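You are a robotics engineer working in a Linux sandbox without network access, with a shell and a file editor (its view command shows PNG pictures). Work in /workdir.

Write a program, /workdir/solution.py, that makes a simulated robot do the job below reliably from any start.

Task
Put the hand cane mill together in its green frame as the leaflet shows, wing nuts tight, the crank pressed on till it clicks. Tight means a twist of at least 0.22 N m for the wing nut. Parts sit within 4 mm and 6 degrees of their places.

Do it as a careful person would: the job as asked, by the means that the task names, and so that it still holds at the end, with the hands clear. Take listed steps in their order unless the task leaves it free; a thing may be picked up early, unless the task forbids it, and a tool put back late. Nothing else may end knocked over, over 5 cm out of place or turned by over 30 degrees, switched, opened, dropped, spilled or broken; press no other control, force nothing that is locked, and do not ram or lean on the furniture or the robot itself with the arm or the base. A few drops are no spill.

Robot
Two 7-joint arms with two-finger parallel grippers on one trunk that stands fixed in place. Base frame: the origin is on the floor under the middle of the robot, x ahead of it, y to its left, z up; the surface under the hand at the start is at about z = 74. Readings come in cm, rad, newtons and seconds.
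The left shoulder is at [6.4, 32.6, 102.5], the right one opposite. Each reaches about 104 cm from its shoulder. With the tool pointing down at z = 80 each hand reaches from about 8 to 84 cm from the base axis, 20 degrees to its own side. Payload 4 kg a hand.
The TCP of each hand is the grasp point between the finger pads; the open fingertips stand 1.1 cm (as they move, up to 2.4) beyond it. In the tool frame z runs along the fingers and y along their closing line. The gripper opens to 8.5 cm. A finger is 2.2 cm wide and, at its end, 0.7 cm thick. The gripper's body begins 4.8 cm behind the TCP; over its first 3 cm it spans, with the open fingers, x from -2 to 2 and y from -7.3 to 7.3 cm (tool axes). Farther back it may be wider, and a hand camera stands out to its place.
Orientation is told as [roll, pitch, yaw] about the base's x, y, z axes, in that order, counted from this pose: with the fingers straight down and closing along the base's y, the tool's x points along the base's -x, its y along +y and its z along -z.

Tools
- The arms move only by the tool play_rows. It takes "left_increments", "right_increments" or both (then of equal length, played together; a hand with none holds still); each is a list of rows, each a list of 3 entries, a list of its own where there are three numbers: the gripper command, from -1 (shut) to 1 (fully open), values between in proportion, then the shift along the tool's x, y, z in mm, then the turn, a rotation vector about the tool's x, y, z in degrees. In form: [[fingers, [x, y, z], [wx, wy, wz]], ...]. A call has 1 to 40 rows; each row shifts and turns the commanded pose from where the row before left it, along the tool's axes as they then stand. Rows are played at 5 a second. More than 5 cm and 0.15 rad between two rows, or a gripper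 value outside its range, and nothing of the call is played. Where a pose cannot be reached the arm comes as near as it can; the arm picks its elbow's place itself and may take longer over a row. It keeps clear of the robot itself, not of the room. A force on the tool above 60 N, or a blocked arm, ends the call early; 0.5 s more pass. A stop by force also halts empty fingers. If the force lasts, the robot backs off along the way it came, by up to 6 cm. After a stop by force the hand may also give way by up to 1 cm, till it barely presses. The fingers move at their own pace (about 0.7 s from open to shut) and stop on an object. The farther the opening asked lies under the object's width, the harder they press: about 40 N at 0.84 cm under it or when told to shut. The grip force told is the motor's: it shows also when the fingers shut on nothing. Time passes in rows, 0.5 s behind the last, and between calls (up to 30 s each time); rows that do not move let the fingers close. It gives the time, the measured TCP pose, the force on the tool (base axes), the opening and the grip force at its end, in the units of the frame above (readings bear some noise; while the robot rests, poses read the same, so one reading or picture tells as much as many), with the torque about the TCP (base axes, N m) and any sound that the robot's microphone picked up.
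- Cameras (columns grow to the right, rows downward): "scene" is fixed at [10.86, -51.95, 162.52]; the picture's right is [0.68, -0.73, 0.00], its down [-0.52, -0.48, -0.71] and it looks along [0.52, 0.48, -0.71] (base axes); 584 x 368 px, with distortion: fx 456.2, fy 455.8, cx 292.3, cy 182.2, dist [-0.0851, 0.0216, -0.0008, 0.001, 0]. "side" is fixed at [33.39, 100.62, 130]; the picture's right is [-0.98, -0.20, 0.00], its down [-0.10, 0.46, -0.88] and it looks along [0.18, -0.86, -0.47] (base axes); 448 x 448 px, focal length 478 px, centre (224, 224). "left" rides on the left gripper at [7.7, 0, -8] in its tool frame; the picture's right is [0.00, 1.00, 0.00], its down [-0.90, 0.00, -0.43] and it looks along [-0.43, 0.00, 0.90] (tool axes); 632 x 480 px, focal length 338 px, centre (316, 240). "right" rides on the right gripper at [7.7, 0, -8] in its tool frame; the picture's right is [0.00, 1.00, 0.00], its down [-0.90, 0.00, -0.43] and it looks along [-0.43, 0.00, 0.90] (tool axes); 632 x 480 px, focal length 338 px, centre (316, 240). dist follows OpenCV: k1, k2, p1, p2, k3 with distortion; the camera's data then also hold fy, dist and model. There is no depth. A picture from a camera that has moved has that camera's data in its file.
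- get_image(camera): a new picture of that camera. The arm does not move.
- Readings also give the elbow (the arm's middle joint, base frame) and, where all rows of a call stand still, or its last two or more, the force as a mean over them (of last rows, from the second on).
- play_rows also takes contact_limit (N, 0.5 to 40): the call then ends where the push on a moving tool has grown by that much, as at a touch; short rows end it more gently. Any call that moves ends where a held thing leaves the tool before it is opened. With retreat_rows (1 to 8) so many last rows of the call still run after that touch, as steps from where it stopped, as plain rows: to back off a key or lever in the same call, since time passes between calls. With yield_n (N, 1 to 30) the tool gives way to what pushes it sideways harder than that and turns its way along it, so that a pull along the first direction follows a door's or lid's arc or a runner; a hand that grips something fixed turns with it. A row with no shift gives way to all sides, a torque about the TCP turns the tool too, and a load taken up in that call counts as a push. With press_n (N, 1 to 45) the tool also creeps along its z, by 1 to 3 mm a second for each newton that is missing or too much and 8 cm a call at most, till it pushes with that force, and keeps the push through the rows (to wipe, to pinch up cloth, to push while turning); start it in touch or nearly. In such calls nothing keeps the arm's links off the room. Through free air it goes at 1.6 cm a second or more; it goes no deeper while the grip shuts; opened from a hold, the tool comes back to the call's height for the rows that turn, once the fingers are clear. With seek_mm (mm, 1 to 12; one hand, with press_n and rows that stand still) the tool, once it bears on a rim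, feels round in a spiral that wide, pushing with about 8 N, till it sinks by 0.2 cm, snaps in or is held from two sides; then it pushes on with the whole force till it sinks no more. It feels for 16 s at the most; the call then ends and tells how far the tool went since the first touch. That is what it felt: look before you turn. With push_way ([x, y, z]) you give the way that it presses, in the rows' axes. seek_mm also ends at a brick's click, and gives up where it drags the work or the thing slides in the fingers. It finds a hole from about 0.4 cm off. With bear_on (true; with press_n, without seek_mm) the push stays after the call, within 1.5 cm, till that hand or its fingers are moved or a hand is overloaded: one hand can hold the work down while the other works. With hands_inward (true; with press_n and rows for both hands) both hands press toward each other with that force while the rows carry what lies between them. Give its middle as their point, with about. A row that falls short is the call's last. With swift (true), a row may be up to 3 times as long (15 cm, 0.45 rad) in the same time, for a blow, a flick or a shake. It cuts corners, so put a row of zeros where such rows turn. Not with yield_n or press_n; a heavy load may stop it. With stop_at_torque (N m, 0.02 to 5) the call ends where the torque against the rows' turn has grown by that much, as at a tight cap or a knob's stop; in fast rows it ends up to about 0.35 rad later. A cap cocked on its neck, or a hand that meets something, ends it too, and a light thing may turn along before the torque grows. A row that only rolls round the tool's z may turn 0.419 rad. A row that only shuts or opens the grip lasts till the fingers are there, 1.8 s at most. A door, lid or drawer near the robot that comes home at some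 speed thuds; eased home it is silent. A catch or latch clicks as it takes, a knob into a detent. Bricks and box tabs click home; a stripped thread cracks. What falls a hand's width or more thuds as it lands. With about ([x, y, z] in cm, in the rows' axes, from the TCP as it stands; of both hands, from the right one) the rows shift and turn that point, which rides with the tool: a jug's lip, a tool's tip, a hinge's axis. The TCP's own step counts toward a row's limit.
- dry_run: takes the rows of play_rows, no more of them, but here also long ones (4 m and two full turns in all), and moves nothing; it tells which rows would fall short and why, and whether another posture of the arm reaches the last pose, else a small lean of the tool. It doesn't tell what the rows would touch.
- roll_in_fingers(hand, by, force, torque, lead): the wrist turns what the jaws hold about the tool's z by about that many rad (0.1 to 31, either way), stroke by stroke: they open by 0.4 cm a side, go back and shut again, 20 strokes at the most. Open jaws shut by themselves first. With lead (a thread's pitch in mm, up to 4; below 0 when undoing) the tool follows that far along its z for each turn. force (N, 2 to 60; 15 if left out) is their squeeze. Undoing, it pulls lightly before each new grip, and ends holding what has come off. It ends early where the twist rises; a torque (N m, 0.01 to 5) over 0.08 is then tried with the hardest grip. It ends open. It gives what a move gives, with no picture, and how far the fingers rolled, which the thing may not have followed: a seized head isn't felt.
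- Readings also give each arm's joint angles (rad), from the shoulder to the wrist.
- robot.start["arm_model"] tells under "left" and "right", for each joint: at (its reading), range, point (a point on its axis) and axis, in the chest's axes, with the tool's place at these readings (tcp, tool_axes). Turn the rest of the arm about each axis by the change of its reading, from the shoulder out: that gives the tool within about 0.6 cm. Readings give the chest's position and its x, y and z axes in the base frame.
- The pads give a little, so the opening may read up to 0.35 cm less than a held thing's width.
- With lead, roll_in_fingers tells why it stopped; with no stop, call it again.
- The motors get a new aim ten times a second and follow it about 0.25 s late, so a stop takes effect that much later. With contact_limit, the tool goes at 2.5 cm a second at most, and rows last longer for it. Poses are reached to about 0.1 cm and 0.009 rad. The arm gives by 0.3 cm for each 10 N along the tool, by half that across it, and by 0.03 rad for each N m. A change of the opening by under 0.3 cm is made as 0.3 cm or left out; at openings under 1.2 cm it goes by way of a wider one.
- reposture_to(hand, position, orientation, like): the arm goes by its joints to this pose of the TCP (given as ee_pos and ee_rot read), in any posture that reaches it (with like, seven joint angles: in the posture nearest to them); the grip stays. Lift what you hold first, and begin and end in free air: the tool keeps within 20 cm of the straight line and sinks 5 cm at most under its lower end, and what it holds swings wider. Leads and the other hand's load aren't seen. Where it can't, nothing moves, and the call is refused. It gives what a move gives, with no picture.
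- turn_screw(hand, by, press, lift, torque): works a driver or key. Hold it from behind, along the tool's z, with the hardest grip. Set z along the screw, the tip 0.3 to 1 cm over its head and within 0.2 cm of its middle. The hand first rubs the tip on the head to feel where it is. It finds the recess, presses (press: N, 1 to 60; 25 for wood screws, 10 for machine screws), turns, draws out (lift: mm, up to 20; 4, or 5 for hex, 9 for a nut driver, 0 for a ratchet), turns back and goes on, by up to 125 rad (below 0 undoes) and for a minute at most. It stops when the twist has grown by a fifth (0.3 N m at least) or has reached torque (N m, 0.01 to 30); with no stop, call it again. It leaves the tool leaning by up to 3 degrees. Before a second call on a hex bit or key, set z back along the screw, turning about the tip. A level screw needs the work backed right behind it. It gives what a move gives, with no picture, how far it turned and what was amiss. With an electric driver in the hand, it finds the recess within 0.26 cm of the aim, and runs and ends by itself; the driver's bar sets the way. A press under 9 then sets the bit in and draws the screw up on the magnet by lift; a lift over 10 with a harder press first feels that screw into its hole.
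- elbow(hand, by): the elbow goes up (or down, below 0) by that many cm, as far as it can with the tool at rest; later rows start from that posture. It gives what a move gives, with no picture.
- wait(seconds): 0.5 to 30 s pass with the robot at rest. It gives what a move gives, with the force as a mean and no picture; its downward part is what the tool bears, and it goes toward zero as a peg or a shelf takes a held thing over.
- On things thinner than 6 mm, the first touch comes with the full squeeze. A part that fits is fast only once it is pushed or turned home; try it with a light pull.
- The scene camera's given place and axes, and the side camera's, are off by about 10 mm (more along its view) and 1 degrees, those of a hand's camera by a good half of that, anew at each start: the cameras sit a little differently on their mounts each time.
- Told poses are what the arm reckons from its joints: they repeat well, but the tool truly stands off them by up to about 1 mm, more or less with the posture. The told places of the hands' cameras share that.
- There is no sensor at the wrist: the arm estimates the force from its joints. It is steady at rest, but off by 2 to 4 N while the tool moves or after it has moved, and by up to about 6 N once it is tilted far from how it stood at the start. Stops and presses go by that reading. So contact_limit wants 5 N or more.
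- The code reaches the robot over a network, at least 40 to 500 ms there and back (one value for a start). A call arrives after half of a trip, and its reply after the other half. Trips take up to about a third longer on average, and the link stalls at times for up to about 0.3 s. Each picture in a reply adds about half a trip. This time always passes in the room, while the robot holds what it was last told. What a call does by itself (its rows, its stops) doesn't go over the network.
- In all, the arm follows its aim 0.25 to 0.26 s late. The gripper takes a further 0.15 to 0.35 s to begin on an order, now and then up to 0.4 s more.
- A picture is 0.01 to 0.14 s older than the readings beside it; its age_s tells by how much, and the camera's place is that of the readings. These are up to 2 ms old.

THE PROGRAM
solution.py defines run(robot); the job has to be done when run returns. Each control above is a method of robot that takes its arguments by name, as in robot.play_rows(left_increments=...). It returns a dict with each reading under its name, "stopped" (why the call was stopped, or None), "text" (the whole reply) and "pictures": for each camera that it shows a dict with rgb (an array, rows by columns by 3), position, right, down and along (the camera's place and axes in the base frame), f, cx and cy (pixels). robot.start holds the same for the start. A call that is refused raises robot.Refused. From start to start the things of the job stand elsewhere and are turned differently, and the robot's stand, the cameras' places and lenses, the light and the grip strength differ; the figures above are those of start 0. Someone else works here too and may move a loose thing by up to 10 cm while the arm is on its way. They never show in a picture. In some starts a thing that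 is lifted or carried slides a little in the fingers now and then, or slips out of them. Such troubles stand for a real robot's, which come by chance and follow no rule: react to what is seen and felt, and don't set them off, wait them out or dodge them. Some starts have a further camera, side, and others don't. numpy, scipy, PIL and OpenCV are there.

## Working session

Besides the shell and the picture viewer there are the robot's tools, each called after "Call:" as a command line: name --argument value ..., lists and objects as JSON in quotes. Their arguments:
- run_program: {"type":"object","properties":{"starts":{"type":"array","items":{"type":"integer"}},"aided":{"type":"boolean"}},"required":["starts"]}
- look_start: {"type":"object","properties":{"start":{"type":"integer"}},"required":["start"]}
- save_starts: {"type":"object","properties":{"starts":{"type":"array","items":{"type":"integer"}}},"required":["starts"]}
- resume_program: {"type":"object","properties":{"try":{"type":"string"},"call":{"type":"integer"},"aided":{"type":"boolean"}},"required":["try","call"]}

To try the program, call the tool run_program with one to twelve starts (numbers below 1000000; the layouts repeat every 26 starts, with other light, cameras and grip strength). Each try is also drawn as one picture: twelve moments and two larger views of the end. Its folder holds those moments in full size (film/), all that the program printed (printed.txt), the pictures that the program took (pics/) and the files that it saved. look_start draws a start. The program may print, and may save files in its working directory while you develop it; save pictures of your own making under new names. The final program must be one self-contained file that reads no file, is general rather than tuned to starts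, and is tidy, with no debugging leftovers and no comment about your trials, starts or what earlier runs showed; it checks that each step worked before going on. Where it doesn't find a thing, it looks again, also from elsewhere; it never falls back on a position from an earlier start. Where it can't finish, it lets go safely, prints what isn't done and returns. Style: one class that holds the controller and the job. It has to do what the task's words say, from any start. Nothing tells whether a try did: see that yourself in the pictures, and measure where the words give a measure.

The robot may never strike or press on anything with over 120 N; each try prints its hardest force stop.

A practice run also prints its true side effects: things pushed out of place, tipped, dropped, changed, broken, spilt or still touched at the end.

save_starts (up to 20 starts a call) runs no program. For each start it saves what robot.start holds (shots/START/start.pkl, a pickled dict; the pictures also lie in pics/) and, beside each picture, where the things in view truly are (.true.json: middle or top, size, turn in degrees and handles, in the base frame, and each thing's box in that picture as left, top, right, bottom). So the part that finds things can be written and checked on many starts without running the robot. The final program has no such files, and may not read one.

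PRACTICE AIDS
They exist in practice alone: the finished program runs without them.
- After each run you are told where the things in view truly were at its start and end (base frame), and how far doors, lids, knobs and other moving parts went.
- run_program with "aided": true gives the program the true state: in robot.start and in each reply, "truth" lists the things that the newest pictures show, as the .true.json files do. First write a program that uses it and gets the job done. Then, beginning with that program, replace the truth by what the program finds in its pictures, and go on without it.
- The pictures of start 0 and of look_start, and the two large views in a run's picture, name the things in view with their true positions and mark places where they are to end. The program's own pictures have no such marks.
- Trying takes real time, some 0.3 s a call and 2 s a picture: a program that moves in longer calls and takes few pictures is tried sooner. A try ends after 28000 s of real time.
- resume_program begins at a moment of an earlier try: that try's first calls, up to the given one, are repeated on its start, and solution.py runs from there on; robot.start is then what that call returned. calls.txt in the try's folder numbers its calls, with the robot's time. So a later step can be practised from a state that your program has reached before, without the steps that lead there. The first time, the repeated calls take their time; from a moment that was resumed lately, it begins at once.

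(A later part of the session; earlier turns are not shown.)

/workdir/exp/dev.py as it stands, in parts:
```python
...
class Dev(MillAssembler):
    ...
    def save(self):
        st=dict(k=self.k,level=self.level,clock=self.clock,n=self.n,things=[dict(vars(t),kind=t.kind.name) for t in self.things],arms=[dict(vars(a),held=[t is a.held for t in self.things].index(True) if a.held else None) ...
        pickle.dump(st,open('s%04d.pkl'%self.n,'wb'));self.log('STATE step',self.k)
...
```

Call:
run_program --starts '[165,166,167,168,169,170,171,172,173,174,175,176]' --aided false

```text
start 165: the program ran to its end; ended at 1059 s after 617 calls; force stops 0; side effects: none; picture: runs/046_start165/film.png
truly, at the start (base frame, cm): juice pan middle [69.3, 18.3, 75.6], turned 94.0 degrees; pulp strainer middle [76.4, 39.0, 75.4], turned 134.0 degrees; short roller middle [51.7, 23.5, 77.6], turned 150.0 degrees; long roller middle [43.9, 26.4, 77.6], turned 150.0 degrees; tall bearing block middle [63.5, -17.4, 76.3], turned -137.0 degrees; short bearing block middle [46.9, -33.3, 75.6], turned -108.0 degrees; tall bearing block middle [69.5, -28.1, 76.3], turned -34.0 degrees; short bearing block middle [79.1, -47.5, 75.6], turned -136.0 degrees; gear guard middle [71.3, -41.5, 79.5], turned -21.0 degrees; top bridge middle [76.4, -6.2, 75.3], turned 89.0 degrees; feed chute middle [89.9, -31.6, 75.0], turned -105.0 degrees; wing nut middle [47.0, -7.4, 74.6], turned 176.0 degrees; wing nut middle [59.1, -50.5, 74.6], turned 107.0 degrees; mill crank middle [57.6, -30.9, 75.2], turned -30.0 degrees; roller rest middle [47.7, 24.9, 75.9], turned -120.0 degrees
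truly, at the end (base frame, cm): juice pan middle [62.8, 0.0, 76.6], turned 90.0 degrees; pulp strainer middle [62.8, 0.0, 78.6], turned 90.0 degrees; short roller middle [64.0, 0.8, 82.5], turned 180.0 degrees; long roller middle [64.0, -0.4, 87.1], turned -180.0 degrees; tall bearing block middle [64.0, 5.7, 84.8], turned 90.0 degrees; short bearing block middle [64.0, 5.7, 88.8], turned 90.0 degrees; tall bearing block middle [64.0, -5.5, 84.8], turned -90.0 degrees; short bearing block middle [64.0, -5.5, 88.8], turned 90.0 degrees; gear guard middle [64.0, 9.0, 84.7], turned -89.0 degrees; top bridge middle [64.0, 0.1, 91.8], turned 90.0 degrees; feed chute middle [58.3, 0.1, 85.0], turned -90.0 degrees; wing nut middle [65.9, 5.6, 92.3], turned -43.0 degrees; wing nut middle [62.1, -5.6, 92.3], turned 136.0 degrees; mill crank middle [64.2, -11.9, 82.9], turned 0.0 degrees; roller rest middle [47.8, 24.8, 75.9], turned -120.0 degrees
the mill is put together

start 166: the program ran to its end; ended at 1526 s after 923 calls; force stops 0; side effects: none; picture: runs/046_start166/film.png
truly, at the start (base frame, cm): juice pan middle [75.3, 26.8, 75.6], turned 177.0 degrees; pulp strainer middle [74.6, 52.7, 75.4], turned -86.0 degrees; short roller middle [57.4, 35.3, 77.6], turned 169.0 degrees; long roller middle [49.1, 35.5, 77.6], turned 169.0 degrees; tall bearing block middle [76.2, -13.9, 76.3], turned 70.0 degrees; short bearing block middle [73.4, -6.0, 75.6], turned -70.0 degrees; tall bearing block middle [46.1, 7.3, 76.3], turned 58.0 degrees; short bearing block middle [39.0, -17.7, 75.6], turned -26.0 degrees; gear guard middle [72.7, -39.7, 79.5], turned -158.0 degrees; top bridge middle [60.0, -12.3, 75.3], turned -142.0 degrees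; feed chute middle [77.4, 7.1, 75.0], turned 98.0 degrees; wing nut middle [58.5, -37.4, 74.6], turned 99.0 degrees; wing nut middle [81.8, -30.4, 74.6], turned -147.0 degrees; mill crank middle [70.7, -27.7, 75.2], turned -4.0 degrees; roller rest middle [53.1, 35.3, 75.9], turned -101.0 degrees
truly, at the end (base frame, cm): juice pan middle [62.8, 10.0, 76.6], turned 90.0 degrees; pulp strainer middle [62.8, 9.8, 78.6], turned -90.0 degrees; short roller middle [64.0, 10.9, 82.5], turned -180.0 degrees; long roller middle [64.0, 9.6, 87.1], turned -180.0 degrees; tall bearing block middle [64.0, 4.5, 84.8], turned 90.0 degrees; short bearing block middle [64.0, 15.7, 88.8], turned -90.0 degrees; tall bearing block middle [64.0, 15.7, 84.8], turned 90.0 degrees; short bearing block middle [64.0, 4.5, 88.8], turned 90.0 degrees; gear guard middle [64.0, 19.1, 84.7], turned -90.0 degrees; top bridge middle [64.1, 10.1, 91.8], turned 90.0 degrees; feed chute middle [58.3, 10.0, 85.0], turned -90.0 degrees; mill crank middle [64.3, -1.9, 82.9], turned 0.0 degrees; roller rest middle [53.2, 35.3, 75.9], turned -101.0 degrees
trouble: the fingers missed the wing nut
trouble: the fingers missed the wing nut
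trouble: the fingers missed the wing nut
trouble: the fingers missed the wing nut
trouble: the fingers missed the wing nut
trouble: the fingers missed the wing nut
trouble: the fingers missed the wing nut
trouble: the fingers missed the wing nut
trouble: the fingers missed the wing nut
trouble: the fingers missed the wing nut
trouble: stopped in row 13 (right hand): the held thing left the tool
the mill is put together

start 167: the program ran to its end; ended at 1141 s after 688 calls; force stops 0; side effects: none; picture: runs/046_start167/film.png
truly, at the start (base frame, cm): juice pan middle [65.5, 29.3, 75.6], turned -2.0 degrees; pulp strainer middle [93.2, 39.0, 75.4], turned 96.0 degrees; short roller middle [53.8, 30.7, 77.6], turned -155.0 degrees; long roller middle [46.9, 26.0, 77.6], turned -155.0 degrees; tall bearing block middle [54.1, -5.7, 76.3], turned 154.0 degrees; short bearing block middle [47.3, -35.1, 75.6], turned -49.0 degrees; tall bearing block middle [37.0, -7.2, 76.3], turned -48.0 degrees; short bearing block middle [49.1, -25.4, 75.6], turned -24.0 degrees; gear guard middle [83.6, -23.7, 79.5], turned -64.0 degrees; top bridge middle [73.1, -10.6, 75.3], turned -131.0 degrees; feed chute middle [72.1, -50.6, 75.0], turned -54.0 degrees; wing nut middle [50.4, 1.8, 74.6], turned 63.0 degrees; wing nut middle [56.6, -45.4, 74.6], turned -178.0 degrees; mill crank middle [70.0, -26.7, 75.2], turned -6.0 degrees
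truly, at the end (base frame, cm): juice pan middle [62.8, 5.0, 76.6], turned -90.0 degrees; pulp strainer middle [62.8, 5.0, 78.6], turned 90.0 degrees; short roller middle [64.0, 5.8, 82.5], turned -180.0 degrees; long roller middle [64.0, 4.6, 87.1], turned -180.0 degrees; tall bearing block middle [64.0, 10.7, 84.8], turned 90.0 degrees; short bearing block middle [64.0, -0.6, 88.8], turned -90.0 degrees; tall bearing block middle [64.0, -0.6, 84.8], turned 90.0 degrees; short bearing block middle [64.0, 10.7, 88.8], turned 90.0 degrees; gear guard middle [64.0, 14.0, 84.7], turned -90.0 degrees; top bridge middle [64.0, 5.0, 91.8], turned -90.0 degrees; feed chute middle [58.3, 5.0, 85.0], turned -90.0 degrees; wing nut middle [65.9, 10.6, 92.3], turned 132.0 degrees; wing nut middle [62.1, -0.6, 92.3], turned 137.0 degrees; mill crank middle [63.8, -6.9, 82.9], turned -180.0 degrees; roller rest middle [50.4, 28.3, 75.9], turned -65.0 degrees
trouble: the crank doesn't click
trouble: the crank doesn't click
trouble: the crank doesn't click
the mill is put together

start 168: the program ran to its end; ended at 1142 s after 598 calls; force stops 0; side effects: none; picture: runs/046_start168/film.png
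truly, at the start (base frame, cm): juice pan middle [69.7, 12.1, 75.6], turned -83.0 degrees; pulp strainer middle [68.4, 34.9, 75.4], turned -82.0 degrees; short roller middle [55.3, 26.2, 77.6], turned -161.0 degrees; long roller middle [48.0, 22.2, 77.6], turned -161.0 degrees; tall bearing block middle [48.5, 1.2, 76.3], turned -44.0 degrees; short bearing block middle [59.8, -61.4, 75.6], turned 26.0 degrees; tall bearing block middle [67.8, -34.8, 76.3], turned -41.0 degrees; short bearing block middle [64.7, -54.6, 75.6], turned -8.0 degrees; gear guard middle [87.6, -43.0, 79.5], turned -82.0 degrees; top bridge middle [51.8, -23.1, 75.3], turned 7.0 degrees; feed chute middle [74.9, -18.4, 75.0], turned 75.0 degrees; wing nut middle [53.7, 7.1, 74.6], turned -175.0 degrees; wing nut middle [48.1, -40.9, 74.6], turned -23.0 degrees; mill crank middle [67.9, -44.4, 75.2], turned -23.0 degrees
truly, at the end (base frame, cm): juice pan middle [62.8, -4.9, 76.6], turned -90.0 degrees; pulp strainer middle [62.8, -5.0, 78.6], turned -90.0 degrees; short roller middle [64.0, -4.2, 82.5], turned 0.0 degrees; long roller middle [64.0, -5.4, 87.1], turned 180.0 degrees; tall bearing block middle [64.0, 0.7, 84.8], turned 90.0 degrees; short bearing block middle [64.0, -10.5, 88.8], turned 90.0 degrees; tall bearing block middle [64.0, -10.5, 84.8], turned -90.0 degrees; short bearing block middle [64.0, 0.7, 88.8], turned -90.0 degrees; gear guard middle [64.0, 4.1, 84.7], turned -90.0 degrees; top bridge middle [64.0, -5.0, 91.8], turned 90.0 degrees; feed chute middle [58.3, -4.9, 85.0], turned -90.0 degrees; wing nut middle [65.9, 0.6, 92.3], turned 140.0 degrees; wing nut middle [62.1, -10.6, 92.3], turned 144.0 degrees; mill crank middle [64.2, -16.9, 82.9], turned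 0.0 degrees; roller rest middle [51.7, 24.1, 75.9], turned -71.0 degrees
the mill is put together

start 169: the program ran to its end; ended at 1022 s after 607 calls; force stops 0; side effects: none; picture: runs/046_start169/film.png
truly, at the start (base frame, cm): juice pan middle [42.6, 17.5, 75.6], turned -169.0 degrees; pulp strainer middle [84.9, 36.4, 75.4], turned 5.0 degrees; short roller middle [65.6, 27.5, 77.6], turned 173.0 degrees; long roller middle [57.3, 27.1, 77.6], turned 173.0 degrees; tall bearing block middle [79.5, -1.9, 76.3], turned 1.0 degrees; short bearing block middle [76.5, -8.4, 75.6], turned 136.0 degrees; tall bearing block middle [59.4, -22.7, 76.3], turned -86.0 degrees; short bearing block middle [44.4, -7.4, 75.6], turned -23.0 degrees; gear guard middle [82.7, -40.7, 79.5], turned 108.0 degrees; top bridge middle [42.6, -25.4, 75.3], turned -150.0 degrees; feed chute middle [67.3, -54.8, 75.0], turned 17.0 degrees; wing nut middle [50.6, -9.7, 74.6], turned -151.0 degrees; wing nut middle [66.9, -20.5, 74.6], turned -59.0 degrees; mill crank middle [64.2, -38.2, 75.2], turned 37.0 degrees; roller rest middle [61.4, 27.2, 75.9], turned -97.0 degrees
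truly, at the end (base frame, cm): juice pan middle [62.8, 0.0, 76.6], turned 90.0 degrees; pulp strainer middle [62.9, -0.1, 78.6], turned -90.0 degrees; short roller middle [64.0, 0.8, 82.5], turned -180.0 degrees; long roller middle [64.0, -0.4, 87.1], turned 180.0 degrees; tall bearing block middle [64.0, 5.7, 84.8], turned 90.0 degrees; short bearing block middle [64.0, 5.7, 88.8], turned 90.0 degrees; tall bearing block middle [64.0, -5.5, 84.8], turned -90.0 degrees; short bearing block middle [64.0, -5.5, 88.8], turned -90.0 degrees; gear guard middle [64.0, 9.1, 84.7], turned -90.0 degrees; top bridge middle [64.1, 0.0, 91.8], turned 90.0 degrees; feed chute middle [58.3, 0.0, 85.0], turned -90.0 degrees; wing nut middle [65.9, 5.6, 92.3], turned -42.0 degrees; wing nut middle [62.1, -5.6, 92.3], turned 136.0 degrees; mill crank middle [64.1, -11.9, 82.9], turned 0.0 degrees; roller rest middle [61.3, 27.2, 75.9], turned -97.0 degrees
the mill is put together

start 170: the program ran to its end; ended at 1168 s after 718 calls; force stops 0; side effects: none; picture: runs/046_start170/film.png
truly, at the start (base frame, cm): juice pan middle [72.7, 22.1, 75.6], turned -29.0 degrees; pulp strainer middle [71.2, 44.2, 75.4], turned -87.0 degrees; short roller middle [56.6, 25.6, 77.6], turned 140.0 degrees; long roller middle [49.5, 29.8, 77.6], turned 140.0 degrees; tall bearing block middle [58.8, -31.6, 76.3], turned -18.0 degrees; short bearing block middle [50.9, 1.9, 75.6], turned 84.0 degrees; tall bearing block middle [47.7, -31.3, 76.3], turned -178.0 degrees; short bearing block middle [56.7, -16.6, 75.6], turned -75.0 degrees; gear guard middle [85.6, -43.0, 79.5], turned 131.0 degrees; top bridge middle [64.3, -20.4, 75.3], turned 80.0 degrees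; feed chute middle [77.2, -28.4, 75.0], turned -171.0 degrees; wing nut middle [75.3, -8.0, 74.6], turned 89.0 degrees; wing nut middle [72.2, -16.5, 74.6], turned 87.0 degrees; mill crank middle [67.7, -42.7, 75.2], turned -18.0 degrees; roller rest middle [52.9, 27.7, 75.9], turned -130.0 degrees
truly, at the end (base frame, cm): juice pan middle [62.7, 0.0, 76.6], turned -90.0 degrees; pulp strainer middle [62.8, 0.0, 78.6], turned 90.0 degrees; short roller middle [64.0, 0.9, 82.5], turned -180.0 degrees; long roller middle [64.0, -0.4, 87.1], turned 180.0 degrees; tall bearing block middle [64.0, 5.7, 84.8], turned -90.0 degrees; short bearing block middle [64.0, 5.7, 88.8], turned 90.0 degrees; tall bearing block middle [64.0, -5.5, 84.8], turned 90.0 degrees; short bearing block middle [64.0, -5.5, 88.8], turned -90.0 degrees; gear guard middle [64.1, 9.1, 84.7], turned -90.0 degrees; top bridge middle [64.0, 0.0, 91.8], turned 90.0 degrees; feed chute middle [58.2, 0.0, 85.0], turned -90.0 degrees; wing nut middle [65.9, 5.6, 92.3], turned 137.0 degrees; wing nut middle [62.1, -5.6, 92.3], turned 132.0 degrees; mill crank middle [64.0, -11.9, 82.9], turned 1.0 degrees; roller rest middle [53.0, 27.7, 75.9], turned -130.0 degrees
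trouble: stopped in row 9 (left hand): the held thing left the tool
trouble: stopped in row 7 (right hand): the held thing left the tool
trouble: stopped in row 6 (right hand): the held thing left the tool
trouble: the fingers missed the wing nut
the mill is put together

start 171: the program ran to its end; ended at 1183 s after 609 calls; force stops 0; side effects: none; picture: runs/046_start171/film.png
truly, at the start (base frame, cm): juice pan middle [73.1, 21.0, 75.6], turned -91.0 degrees; pulp strainer middle [62.3, 53.6, 75.4], turned -146.0 degrees; short roller middle [55.8, 26.7, 77.6], turned 156.0 degrees; long roller middle [47.7, 28.7, 77.6], turned 156.0 degrees; tall bearing block middle [72.7, 9.1, 76.3], turned -121.0 degrees; short bearing block middle [50.5, 0.2, 75.6], turned 57.0 degrees; tall bearing block middle [40.1, -2.3, 76.3], turned -2.0 degrees; short bearing block middle [67.0, -52.5, 75.6], turned -127.0 degrees; gear guard middle [80.3, -34.0, 79.5], turned 88.0 degrees; top bridge middle [67.8, -12.4, 75.3], turned -72.0 degrees; feed chute middle [80.8, -25.2, 75.0], turned -169.0 degrees; wing nut middle [44.4, -30.7, 74.6], turned -99.0 degrees; wing nut middle [65.6, -24.9, 74.6], turned 108.0 degrees; mill crank middle [65.4, -37.5, 75.2], turned 20.0 degrees
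truly, at the end (base frame, cm): juice pan middle [62.8, 5.1, 76.6], turned -89.0 degrees; pulp strainer middle [62.7, 5.1, 78.6], turned 90.0 degrees; short roller middle [64.0, 5.9, 82.5], turned -180.0 degrees; long roller middle [64.0, 4.5, 87.1], turned -180.0 degrees; tall bearing block middle [64.0, 10.7, 84.8], turned -90.0 degrees; short bearing block middle [64.0, 10.7, 88.8], turned 90.0 degrees; tall bearing block middle [64.0, -0.5, 84.8], turned 90.0 degrees; short bearing block middle [64.0, -0.5, 88.8], turned -91.0 degrees; gear guard middle [64.0, 14.0, 84.7], turned -90.0 degrees; top bridge middle [64.0, 5.0, 91.8], turned -90.0 degrees; feed chute middle [58.3, 5.0, 85.0], turned -90.0 degrees; wing nut middle [62.1, -0.6, 92.3], turned -46.0 degrees; wing nut middle [65.9, 10.6, 92.3], turned 131.0 degrees; mill crank middle [64.0, -7.0, 82.9], turned 177.0 degrees; roller rest middle [51.7, 27.6, 75.9], turned -114.0 degrees
the mill is put together

start 172: the program ran to its end; ended at 1390 s after 622 calls; force stops 0; side effects: none; picture: runs/046_start172/film.png
truly, at the start (base frame, cm): juice pan middle [71.3, 6.7, 75.6], turned 1.0 degrees; pulp strainer middle [80.4, 29.8, 75.4], turned 19.0 degrees; short roller middle [60.5, 17.2, 77.6], turned 177.0 degrees; long roller middle [52.3, 16.2, 77.6], turned 177.0 degrees; tall bearing block middle [46.3, -4.2, 76.3], turned -104.0 degrees; short bearing block middle [72.8, -21.8, 75.6], turned 161.0 degrees; tall bearing block middle [46.3, -49.3, 76.3], turned -84.0 degrees; short bearing block middle [41.8, -25.1, 75.6], turned -7.0 degrees; gear guard middle [91.5, -50.8, 79.5], turned 4.0 degrees; top bridge middle [69.0, -35.6, 75.3], turned -85.0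 degrees; feed chute middle [81.2, -38.9, 75.0], turned -111.0 degrees; wing nut middle [54.1, -21.4, 74.6], turned 132.0 degrees; wing nut middle [59.8, -26.0, 74.6], turned -90.0 degrees; mill crank middle [60.4, -52.4, 75.2], turned -3.0 degrees; roller rest middle [56.3, 16.6, 75.9], turned -93.0 degrees
truly, at the end (base frame, cm): juice pan middle [62.9, -10.0, 76.6], turned 90.0 degrees; pulp strainer middle [62.8, -9.9, 78.6], turned -90.0 degrees; short roller middle [64.0, -9.2, 82.5], turned -180.0 degrees; long roller middle [64.0, -10.4, 87.1], turned -180.0 degrees; tall bearing block middle [64.0, -4.3, 84.8], turned 90.0 degrees; short bearing block middle [64.0, -4.3, 88.8], turned 90.0 degrees; tall bearing block middle [64.0, -15.5, 84.8], turned -90.0 degrees; short bearing block middle [64.0, -15.5, 88.8], turned -90.0 degrees; gear guard middle [64.0, -1.0, 84.7], turned -90.0 degrees; top bridge middle [64.0, -10.1, 91.8], turned 90.0 degrees; feed chute middle [58.2, -10.0, 85.0], turned -90.0 degrees; wing nut middle [65.9, -4.4, 92.3], turned -49.0 degrees; wing nut middle [62.1, -15.6, 92.3], turned -55.0 degrees; mill crank middle [64.3, -21.9, 82.9], turned 1.0 degrees; roller rest middle [56.3, 16.6, 75.9], turned -93.0 degrees
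trouble: the arm is at the end of its reach
the mill is put together

start 173: the program ran to its end; ended at 1316 s after 759 calls; force stops 0; side effects: none; picture: runs/046_start173/film.png
truly, at the start (base frame, cm): juice pan middle [73.7, 15.2, 75.6], turned 141.0 degrees; pulp strainer middle [73.2, 35.4, 75.4], turned -129.0 degrees; short roller middle [51.0, 31.1, 77.6], turned -160.0 degrees; long roller middle [43.8, 26.9, 77.6], turned -160.0 degrees; tall bearing block middle [60.6, 15.0, 76.3], turned -41.0 degrees; short bearing block middle [37.7, -1.4, 75.6], turned -23.0 degrees; tall bearing block middle [53.2, -25.6, 76.3], turned -84.0 degrees; short bearing block middle [45.2, -39.3, 75.6], turned 101.0 degrees; gear guard middle [89.1, -37.4, 79.5], turned -30.0 degrees; top bridge middle [69.5, -23.4, 75.3], turned -23.0 degrees; feed chute middle [96.6, -28.0, 75.0], turned 6.0 degrees; wing nut middle [35.9, -23.3, 74.6], turned -121.0 degrees; wing nut middle [76.6, -8.0, 74.6], turned -30.0 degrees; mill crank middle [71.7, -36.9, 75.2], turned 25.0 degrees; roller rest middle [47.4, 28.9, 75.9], turned -70.0 degrees
truly, at the end (base frame, cm): juice pan middle [62.7, -0.1, 76.6], turned 90.0 degrees; pulp strainer middle [62.8, 0.0, 78.6], turned -89.0 degrees; short roller middle [64.0, 0.9, 82.5], turned -180.0 degrees; long roller middle [64.0, -0.5, 87.1], turned -180.0 degrees; tall bearing block middle [64.0, 5.7, 84.8], turned 90.0 degrees; short bearing block middle [64.0, 5.7, 88.8], turned 90.0 degrees; tall bearing block middle [64.0, -5.5, 84.8], turned -90.0 degrees; short bearing block middle [64.0, -5.5, 88.8], turned 90.0 degrees; gear guard middle [64.0, 9.0, 84.7], turned -90.0 degrees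; top bridge middle [64.1, 0.0, 91.8], turned 90.0 degrees; feed chute middle [58.3, 0.0, 85.0], turned -90.0 degrees; wing nut middle [62.1, -5.6, 92.3], turned -48.0 degrees; wing nut middle [65.9, 5.6, 92.3], turned 139.0 degrees; mill crank middle [64.3, -12.0, 82.9], turned 0.0 degrees; roller rest middle [47.4, 28.9, 75.9], turned -70.0 degrees
trouble: the tall block isn't seen in the fingers
trouble: the fingers missed the wing nut
trouble: the fingers missed the wing nut
trouble: the fingers missed the wing nut
trouble: the wing nut doesn't sit right
trouble: the fingers struck the crank
the mill is put together

start 174: the program ran to its end; ended at 1453 s after 723 calls; force stops 0; side effects: none; picture: runs/046_start174/film.png
truly, at the start (base frame, cm): juice pan middle [75.9, 31.6, 75.6], turned -98.0 degrees; pulp strainer middle [82.0, 46.7, 75.4], turned 53.0 degrees; short roller middle [56.9, 36.1, 77.6], turned 160.0 degrees; long roller middle [48.8, 37.5, 77.6], turned 160.0 degrees; tall bearing block middle [51.2, -7.6, 76.3], turned 38.0 degrees; short bearing block middle [35.2, -11.3, 75.6], turned 14.0 degrees; tall bearing block middle [63.8, -7.7, 76.3], turned -59.0 degrees; short bearing block middle [77.9, -38.1, 75.6], turned 79.0 degrees; gear guard middle [77.1, -27.1, 79.5], turned 139.0 degrees; top bridge middle [46.4, -39.1, 75.3], turned -98.0 degrees; feed chute middle [66.3, -15.6, 75.0], turned 164.0 degrees; wing nut middle [46.8, 12.3, 74.6], turned 62.0 degrees; wing nut middle [84.1, -22.3, 74.6], turned -179.0 degrees; mill crank middle [64.2, -28.4, 75.2], turned -17.0 degrees; roller rest middle [52.8, 36.7, 75.9], turned -110.0 degrees
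truly, at the end (base frame, cm): juice pan middle [62.8, 10.0, 76.6], turned -91.0 degrees; pulp strainer middle [62.8, 10.1, 78.6], turned 90.0 degrees; short roller middle [64.0, 10.8, 82.5], turned -180.0 degrees; long roller middle [64.0, 9.6, 87.1], turned -180.0 degrees; tall bearing block middle [64.0, 4.5, 84.8], turned -90.0 degrees; short bearing block middle [64.0, 15.7, 88.8], turned 90.0 degrees; tall bearing block middle [64.0, 15.7, 84.8], turned -90.0 degrees; short bearing block middle [64.0, 4.5, 88.8], turned 90.0 degrees; gear guard middle [63.9, 19.1, 84.7], turned -90.0 degrees; top bridge middle [63.9, 10.0, 91.8], turned -90.0 degrees; feed chute middle [58.3, 10.0, 85.0], turned -90.0 degrees; wing nut middle [65.9, 15.6, 92.3], turned -50.0 degrees; wing nut middle [62.1, 4.4, 92.3], turned -44.0 degrees; mill crank middle [64.2, -1.9, 82.9], turned 1.0 degrees; roller rest middle [52.8, 36.7, 75.9], turned -110.0 degrees
trouble: the fingers missed the wing nut
trouble: the fingers missed the wing nut
trouble: the fingers missed the wing nut
trouble: the fingers missed the wing nut
trouble: the fingers missed the wing nut
the mill is put together

start 175: the program ran to its end; ended at 1076 s after 608 calls; force stops 0; side effects: none; picture: runs/046_start175/film.png
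truly, at the start (base frame, cm): juice pan middle [69.6, 15.7, 75.6], turned -100.0 degrees; pulp strainer middle [86.5, 34.2, 75.4], turned -85.0 degrees; short roller middle [54.4, 29.1, 77.6], turned -163.0 degrees; long roller middle [47.0, 25.3, 77.6], turned -163.0 degrees; tall bearing block middle [46.7, 12.9, 76.3], turned -95.0 degrees; short bearing block middle [42.9, -11.6, 75.6], turned 21.0 degrees; tall bearing block middle [41.1, -23.3, 76.3], turned -96.0 degrees; short bearing block middle [62.5, -27.9, 75.6], turned -61.0 degrees; gear guard middle [51.1, -21.5, 79.5], turned 114.0 degrees; top bridge middle [79.3, -4.5, 75.3], turned -60.0 degrees; feed chute middle [64.5, -19.3, 75.0], turned 175.0 degrees; wing nut middle [47.8, -12.9, 74.6], turned -50.0 degrees; wing nut middle [47.1, 1.0, 74.6], turned -137.0 degrees; mill crank middle [78.4, -37.5, 75.2], turned 7.0 degrees; roller rest middle [50.7, 27.1, 75.9], turned -73.0 degrees
truly, at the end (base frame, cm): juice pan middle [62.7, 0.0, 76.6], turned -90.0 degrees; pulp strainer middle [62.8, -0.1, 78.6], turned -90.0 degrees; short roller middle [64.0, 0.8, 82.5], turned 180.0 degrees; long roller middle [64.0, -0.4, 87.1], turned -180.0 degrees; tall bearing block middle [64.0, 5.7, 84.8], turned 90.0 degrees; short bearing block middle [64.0, 5.7, 88.8], turned 90.0 degrees; tall bearing block middle [64.0, -5.5, 84.8], turned -90.0 degrees; short bearing block middle [64.0, -5.6, 88.8], turned -90.0 degrees; gear guard middle [64.0, 9.0, 84.7], turned -90.0 degrees; top bridge middle [63.9, 0.0, 91.8], turned -90.0 degrees; feed chute middle [58.3, 0.0, 85.0], turned -90.0 degrees; wing nut middle [62.1, -5.6, 92.3], turned -37.0 degrees; wing nut middle [65.9, 5.6, 92.3], turned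 139.0 degrees; mill crank middle [64.0, -11.9, 82.9], turned 24.0 degrees; roller rest middle [50.7, 27.1, 75.9], turned -73.0 degrees
the mill is put together

start 176: the program ran to its end; ended at 1345 s after 747 calls; force stops 0; side effects: none; picture: runs/046_start176/film.png
truly, at the start (base frame, cm): juice pan middle [73.6, 14.8, 75.6], turned 166.0 degrees; pulp strainer middle [78.2, 33.1, 75.4], turned -89.0 degrees; short roller middle [60.2, 21.5, 77.6], turned -171.0 degrees; long roller middle [52.3, 18.9, 77.6], turned -171.0 degrees; tall bearing block middle [77.2, -2.8, 76.3], turned -128.0 degrees; short bearing block middle [48.6, -5.1, 75.6], turned 7.0 degrees; tall bearing block middle [74.3, -33.7, 76.3], turned -132.0 degrees; short bearing block middle [56.6, -44.9, 75.6], turned -58.0 degrees; gear guard middle [64.5, -17.2, 79.5], turned -15.0 degrees; top bridge middle [40.4, -38.6, 75.3], turned -1.0 degrees; feed chute middle [75.1, -17.4, 75.0], turned -101.0 degrees; wing nut middle [50.4, -11.0, 74.6], turned 165.0 degrees; wing nut middle [75.2, -44.3, 74.6], turned 131.0 degrees; mill crank middle [62.9, -34.4, 75.2], turned -18.0 degrees; roller rest middle [56.2, 20.1, 75.9], turned -81.0 degrees
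truly, at the end (base frame, cm): juice pan middle [62.9, 0.1, 76.6], turned -90.0 degrees; pulp strainer middle [62.7, 0.0, 78.6], turned -90.0 degrees; short roller middle [64.0, 0.8, 82.5], turned 180.0 degrees; long roller middle [64.0, -0.4, 87.1], turned -180.0 degrees; tall bearing block middle [64.0, 5.7, 84.8], turned -90.0 degrees; short bearing block middle [64.0, 5.7, 88.8], turned 90.0 degrees; tall bearing block middle [64.0, -5.5, 84.8], turned -90.0 degrees; short bearing block middle [64.0, -5.6, 88.8], turned -90.0 degrees; gear guard middle [64.0, 9.0, 84.7], turned -90.0 degrees; top bridge middle [64.1, 0.1, 91.8], turned -90.0 degrees; feed chute middle [58.3, 0.0, 85.0], turned -90.0 degrees; wing nut middle [65.9, 5.6, 92.3], turned -45.0 degrees; wing nut middle [62.1, -5.6, 92.3], turned 136.0 degrees; mill crank middle [64.1, -11.9, 82.9], turned 1.0 degrees; roller rest middle [56.2, 20.0, 75.9], turned -80.0 degrees
trouble: stopped in row 5 (left hand): the held thing left the tool
trouble: stopped in row 7 (left hand): the held thing left the tool
trouble: the fingers missed the wing nut
trouble: the fingers missed the wing nut
the mill is put together
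```

View /workdir/runs/046_start166/film.png

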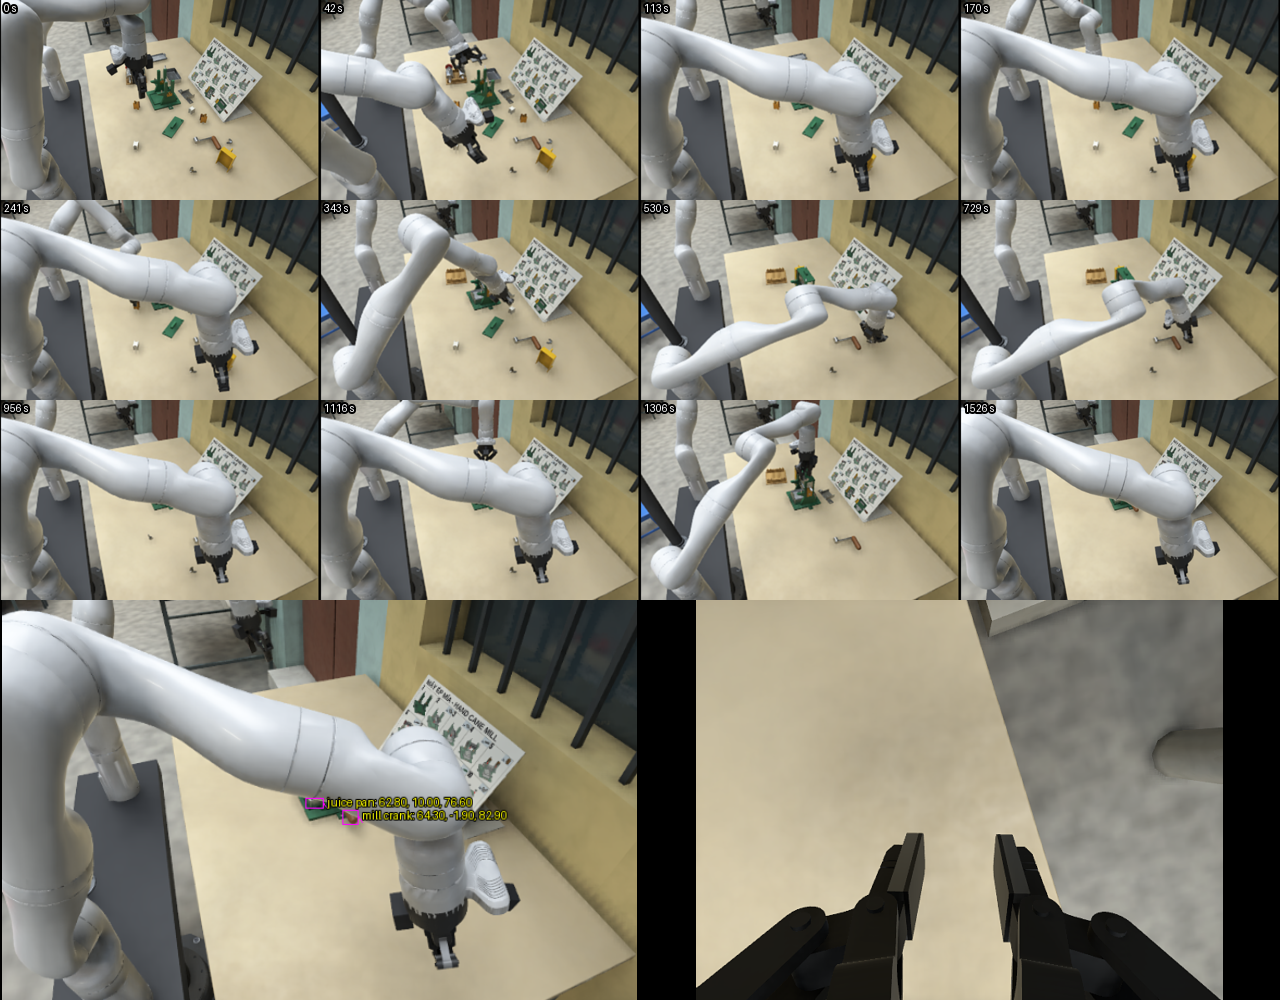

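```bash
cd /workdir; ls runs/046_start167 runs/046_start167/film; head -c 600 runs/046_start167/calls.txt; echo; tail -n 110 runs/046_start167/calls.txt | cut -c1-220
```

```text
runs/046_start167:
calls.txt
film
film.png
pics
printed.txt
solution.py

runs/046_start167/film:
00_0s.png
01_43s.png
02_73s.png
03_149s.png
04_211s.png
05_265s.png
06_377s.png
07_470s.png
08_647s.png
09_895s.png
10_994s.png
11_1141s.png
1 8.6 s reposture_to
2 16.9 s reposture_to
3 17.0 s get_image
4 17.2 s dry_run
5 20.7 s play_rows
6 20.8 s get_image
7 20.9 s dry_run
8 23.5 s play_rows
9 23.6 s get_image
10 23.7 s dry_run
11 26.1 s play_rows
12 26.2 s get_image
13 28.6 s dry_run
14 31.4 s play_rows
15 31.4 s get_image
16 31.6 s dry_run
17 35.6 s play_rows
18 35.6 s get_image
19 35.8 s dry_run
20 42.6 s play_rows
21 42.6 s get_image
22 44.8 s get_image
23 45.0 s dry_run
24 50.1 s play_rows
25 50.2 s dry_run
26 53.5 s play_rows
27 53.6 s get_image
28 53.7 s dry_run
29 56.4 s play_rows
30 56.5 s get_image
31 56.7 s dry_run
32 5
579 975.3 s play_rows
580 975.4 s get_image
581 978.0 s play_rows
582 979.3 s play_rows
583 981.3 s play_rows
584 982.0 s play_rows
585 983.4 s play_rows
586 984.6 s play_rows
587 985.9 s play_rows
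588 986.0 s get_image
589 986.4 s dry_run
590 988.2 s play_rows
591 989.0 s elbow
592 989.1 s get_image
593 991.2 s play_rows
594 991.3 s get_image
595 993.7 s play_rows
596 993.8 s get_image
597 996.5 s play_rows
598 999.0 s play_rows
599 1001.6 s play_rows
600 1004.2 s play_rows
601 1005.0 s play_rows
602 1007.7 s play_rows
603 1009.3 s wait
604 1011.8 s play_rows
605 1011.9 s get_image
606 1012.3 s dry_run
607 1013.5 s play_rows
608 1014.4 s elbow
609 1014.4 s get_image
610 1016.5 s play_rows
611 1016.6 s get_image
612 1017.7 s play_rows
613 1017.7 s get_image
614 1020.0 s play_rows
615 1020.1 s get_image
616 1022.8 s play_rows
617 1025.4 s play_rows
618 1028.0 s play_rows
619 1030.5 s play_rows
620 1031.3 s play_rows
621 1034.1 s play_rows
622 1035.8 s wait
623 1038.3 s play_rows
624 1038.4 s get_image
625 1038.8 s dry_run
626 1040.6 s play_rows
627 1041.5 s elbow
628 1041.5 s get_image
629 1043.7 s play_rows
630 1043.7 s get_image
631 1046.0 s play_rows
632 1046.1 s get_image
633 1048.8 s play_rows
634 1051.4 s play_rows
635 1053.9 s play_rows
636 1056.5 s play_rows
637 1057.3 s play_rows
638 1060.0 s play_rows
639 1061.6 s wait
640 1064.0 s play_rows
641 1064.0 s get_image
642 1064.5 s dry_run
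643 1069.7 s play_rows
644 1075.8 s play_rows
645 1077.5 s play_rows
646 1078.7 s play_rows
647 1078.8 s dry_run
648 1080.8 s play_rows
649 1080.8 s get_image
650 1081.0 s dry_run
651 1084.4 s play_rows
652 1084.5 s get_image
653 1084.7 s dry_run
654 1090.4 s play_rows
655 1090.5 s get_image
656 1092.6 s dry_run
657 1095.4 s play_rows
658 1095.5 s get_image
659 1098.5 s play_rows
660 1098.6 s get_image
661 1101.1 s play_rows
662 1102.4 s play_rows
663 1104.7 s play_rows
664 1105.5 s play_rows
665 1106.6 s play_rows
666 1107.4 s play_rows
667 1108.8 s play_rows
668 1108.8 s get_image
669 1109.2 s dry_run
670 1114.2 s play_rows
671 1115.1 s elbow
672 1115.1 s get_image
673 1117.2 s play_rows
674 1117.3 s get_image
675 1119.6 s play_rows
676 1119.7 s get_image
677 1122.4 s play_rows
678 1124.9 s play_rows
679 1127.5 s play_rows
680 1128.2 s play_rows
681 1129.4 s play_rows
682 1130.6 s play_rows
683 1135.2 s wait
684 1135.2 s get_image
685 1135.9 s dry_run
686 1139.9 s play_rows
687 1140.0 s dry_run
688 1140.8 s play_rows
```

```bash
cd /workdir && ls runs/046_start166/pics | tail -n 12; ls runs/046_start166/pics | wc -l; ls runs/046_start167/pics | tail -n 50 | tr '\n' ' '
```

```text
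952_right.json
952_right.png
960_right.json
960_right.png
964_right.json
964_right.png
966_right.json
966_right.png
968_right.json
968_right.png
976_right.json
976_right.png
490
629_right.json 629_right.png 637_right.json 637_right.png 641_right.json 641_right.png 643_right.json 643_right.png 646_right.json 646_right.png 655_right.json 655_right.png 659_right.json 659_right.png 661_right.json 661_right.png 663_right.json 663_right.png 665_right.json 665_right.png 674_right.json 674_right.png 678_right.json 678_right.png 680_right.json 680_right.png 683_right.json 683_right.png 692_right.json 692_right.png 700_right.json 700_right.png 703_right.json 703_right.png 706_right.json 706_right.png 709_right.json 709_right.png 711_right.json 711_right.png 720_right.json 720_right.png 724_right.json 724_right.png 726_right.json 726_right.png 728_right.json 728_right.png 736_right.json 736_right.png 
```

```bash
cd /workdir && python - <<'E'
from PIL import Image, ImageDraw
import glob,os
def sheet(d,names,out,cols=3):
    ims=[Image.open(f'{d}/{n}').convert('RGB') for n in names]
    w,h=ims[0].size; rows=(len(ims)+cols-1)//cols
    S=Image.new('RGB',(w*cols,h*rows))
    for k,(im,n) in enumerate(zip(ims,names)):
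        ImageDraw.Draw(im).text((5,5),n,fill=(255,0,0)); S.paste(im,(w*(k%cols),h*(k//cols)))
    S.save(out)
L=sorted(os.path.basename(p) for p in glob.glob('runs/046_start166/pics/*.png'))
print(L[-16:])
sheet('runs/046_start166/pics',[L[-12],L[-11],L[-10],L[-9],L[-4],L[-1]],'tmp/a.png')
sheet('runs/046_start167/pics',['641_right.png','646_right.png','655_right.png','683_right.png','728_right.png','736_right.png'],'tmp/b.png')
E
```

```text
['923_right.png', '925_right.png', '932_right.png', '935_right.png', '937_right.png', '939_right.png', '941_right.png', '943_right.png', '946_right.png', '950_right.png', '952_right.png', '960_right.png', '964_right.png', '966_right.png', '968_right.png', '976_right.png']
```

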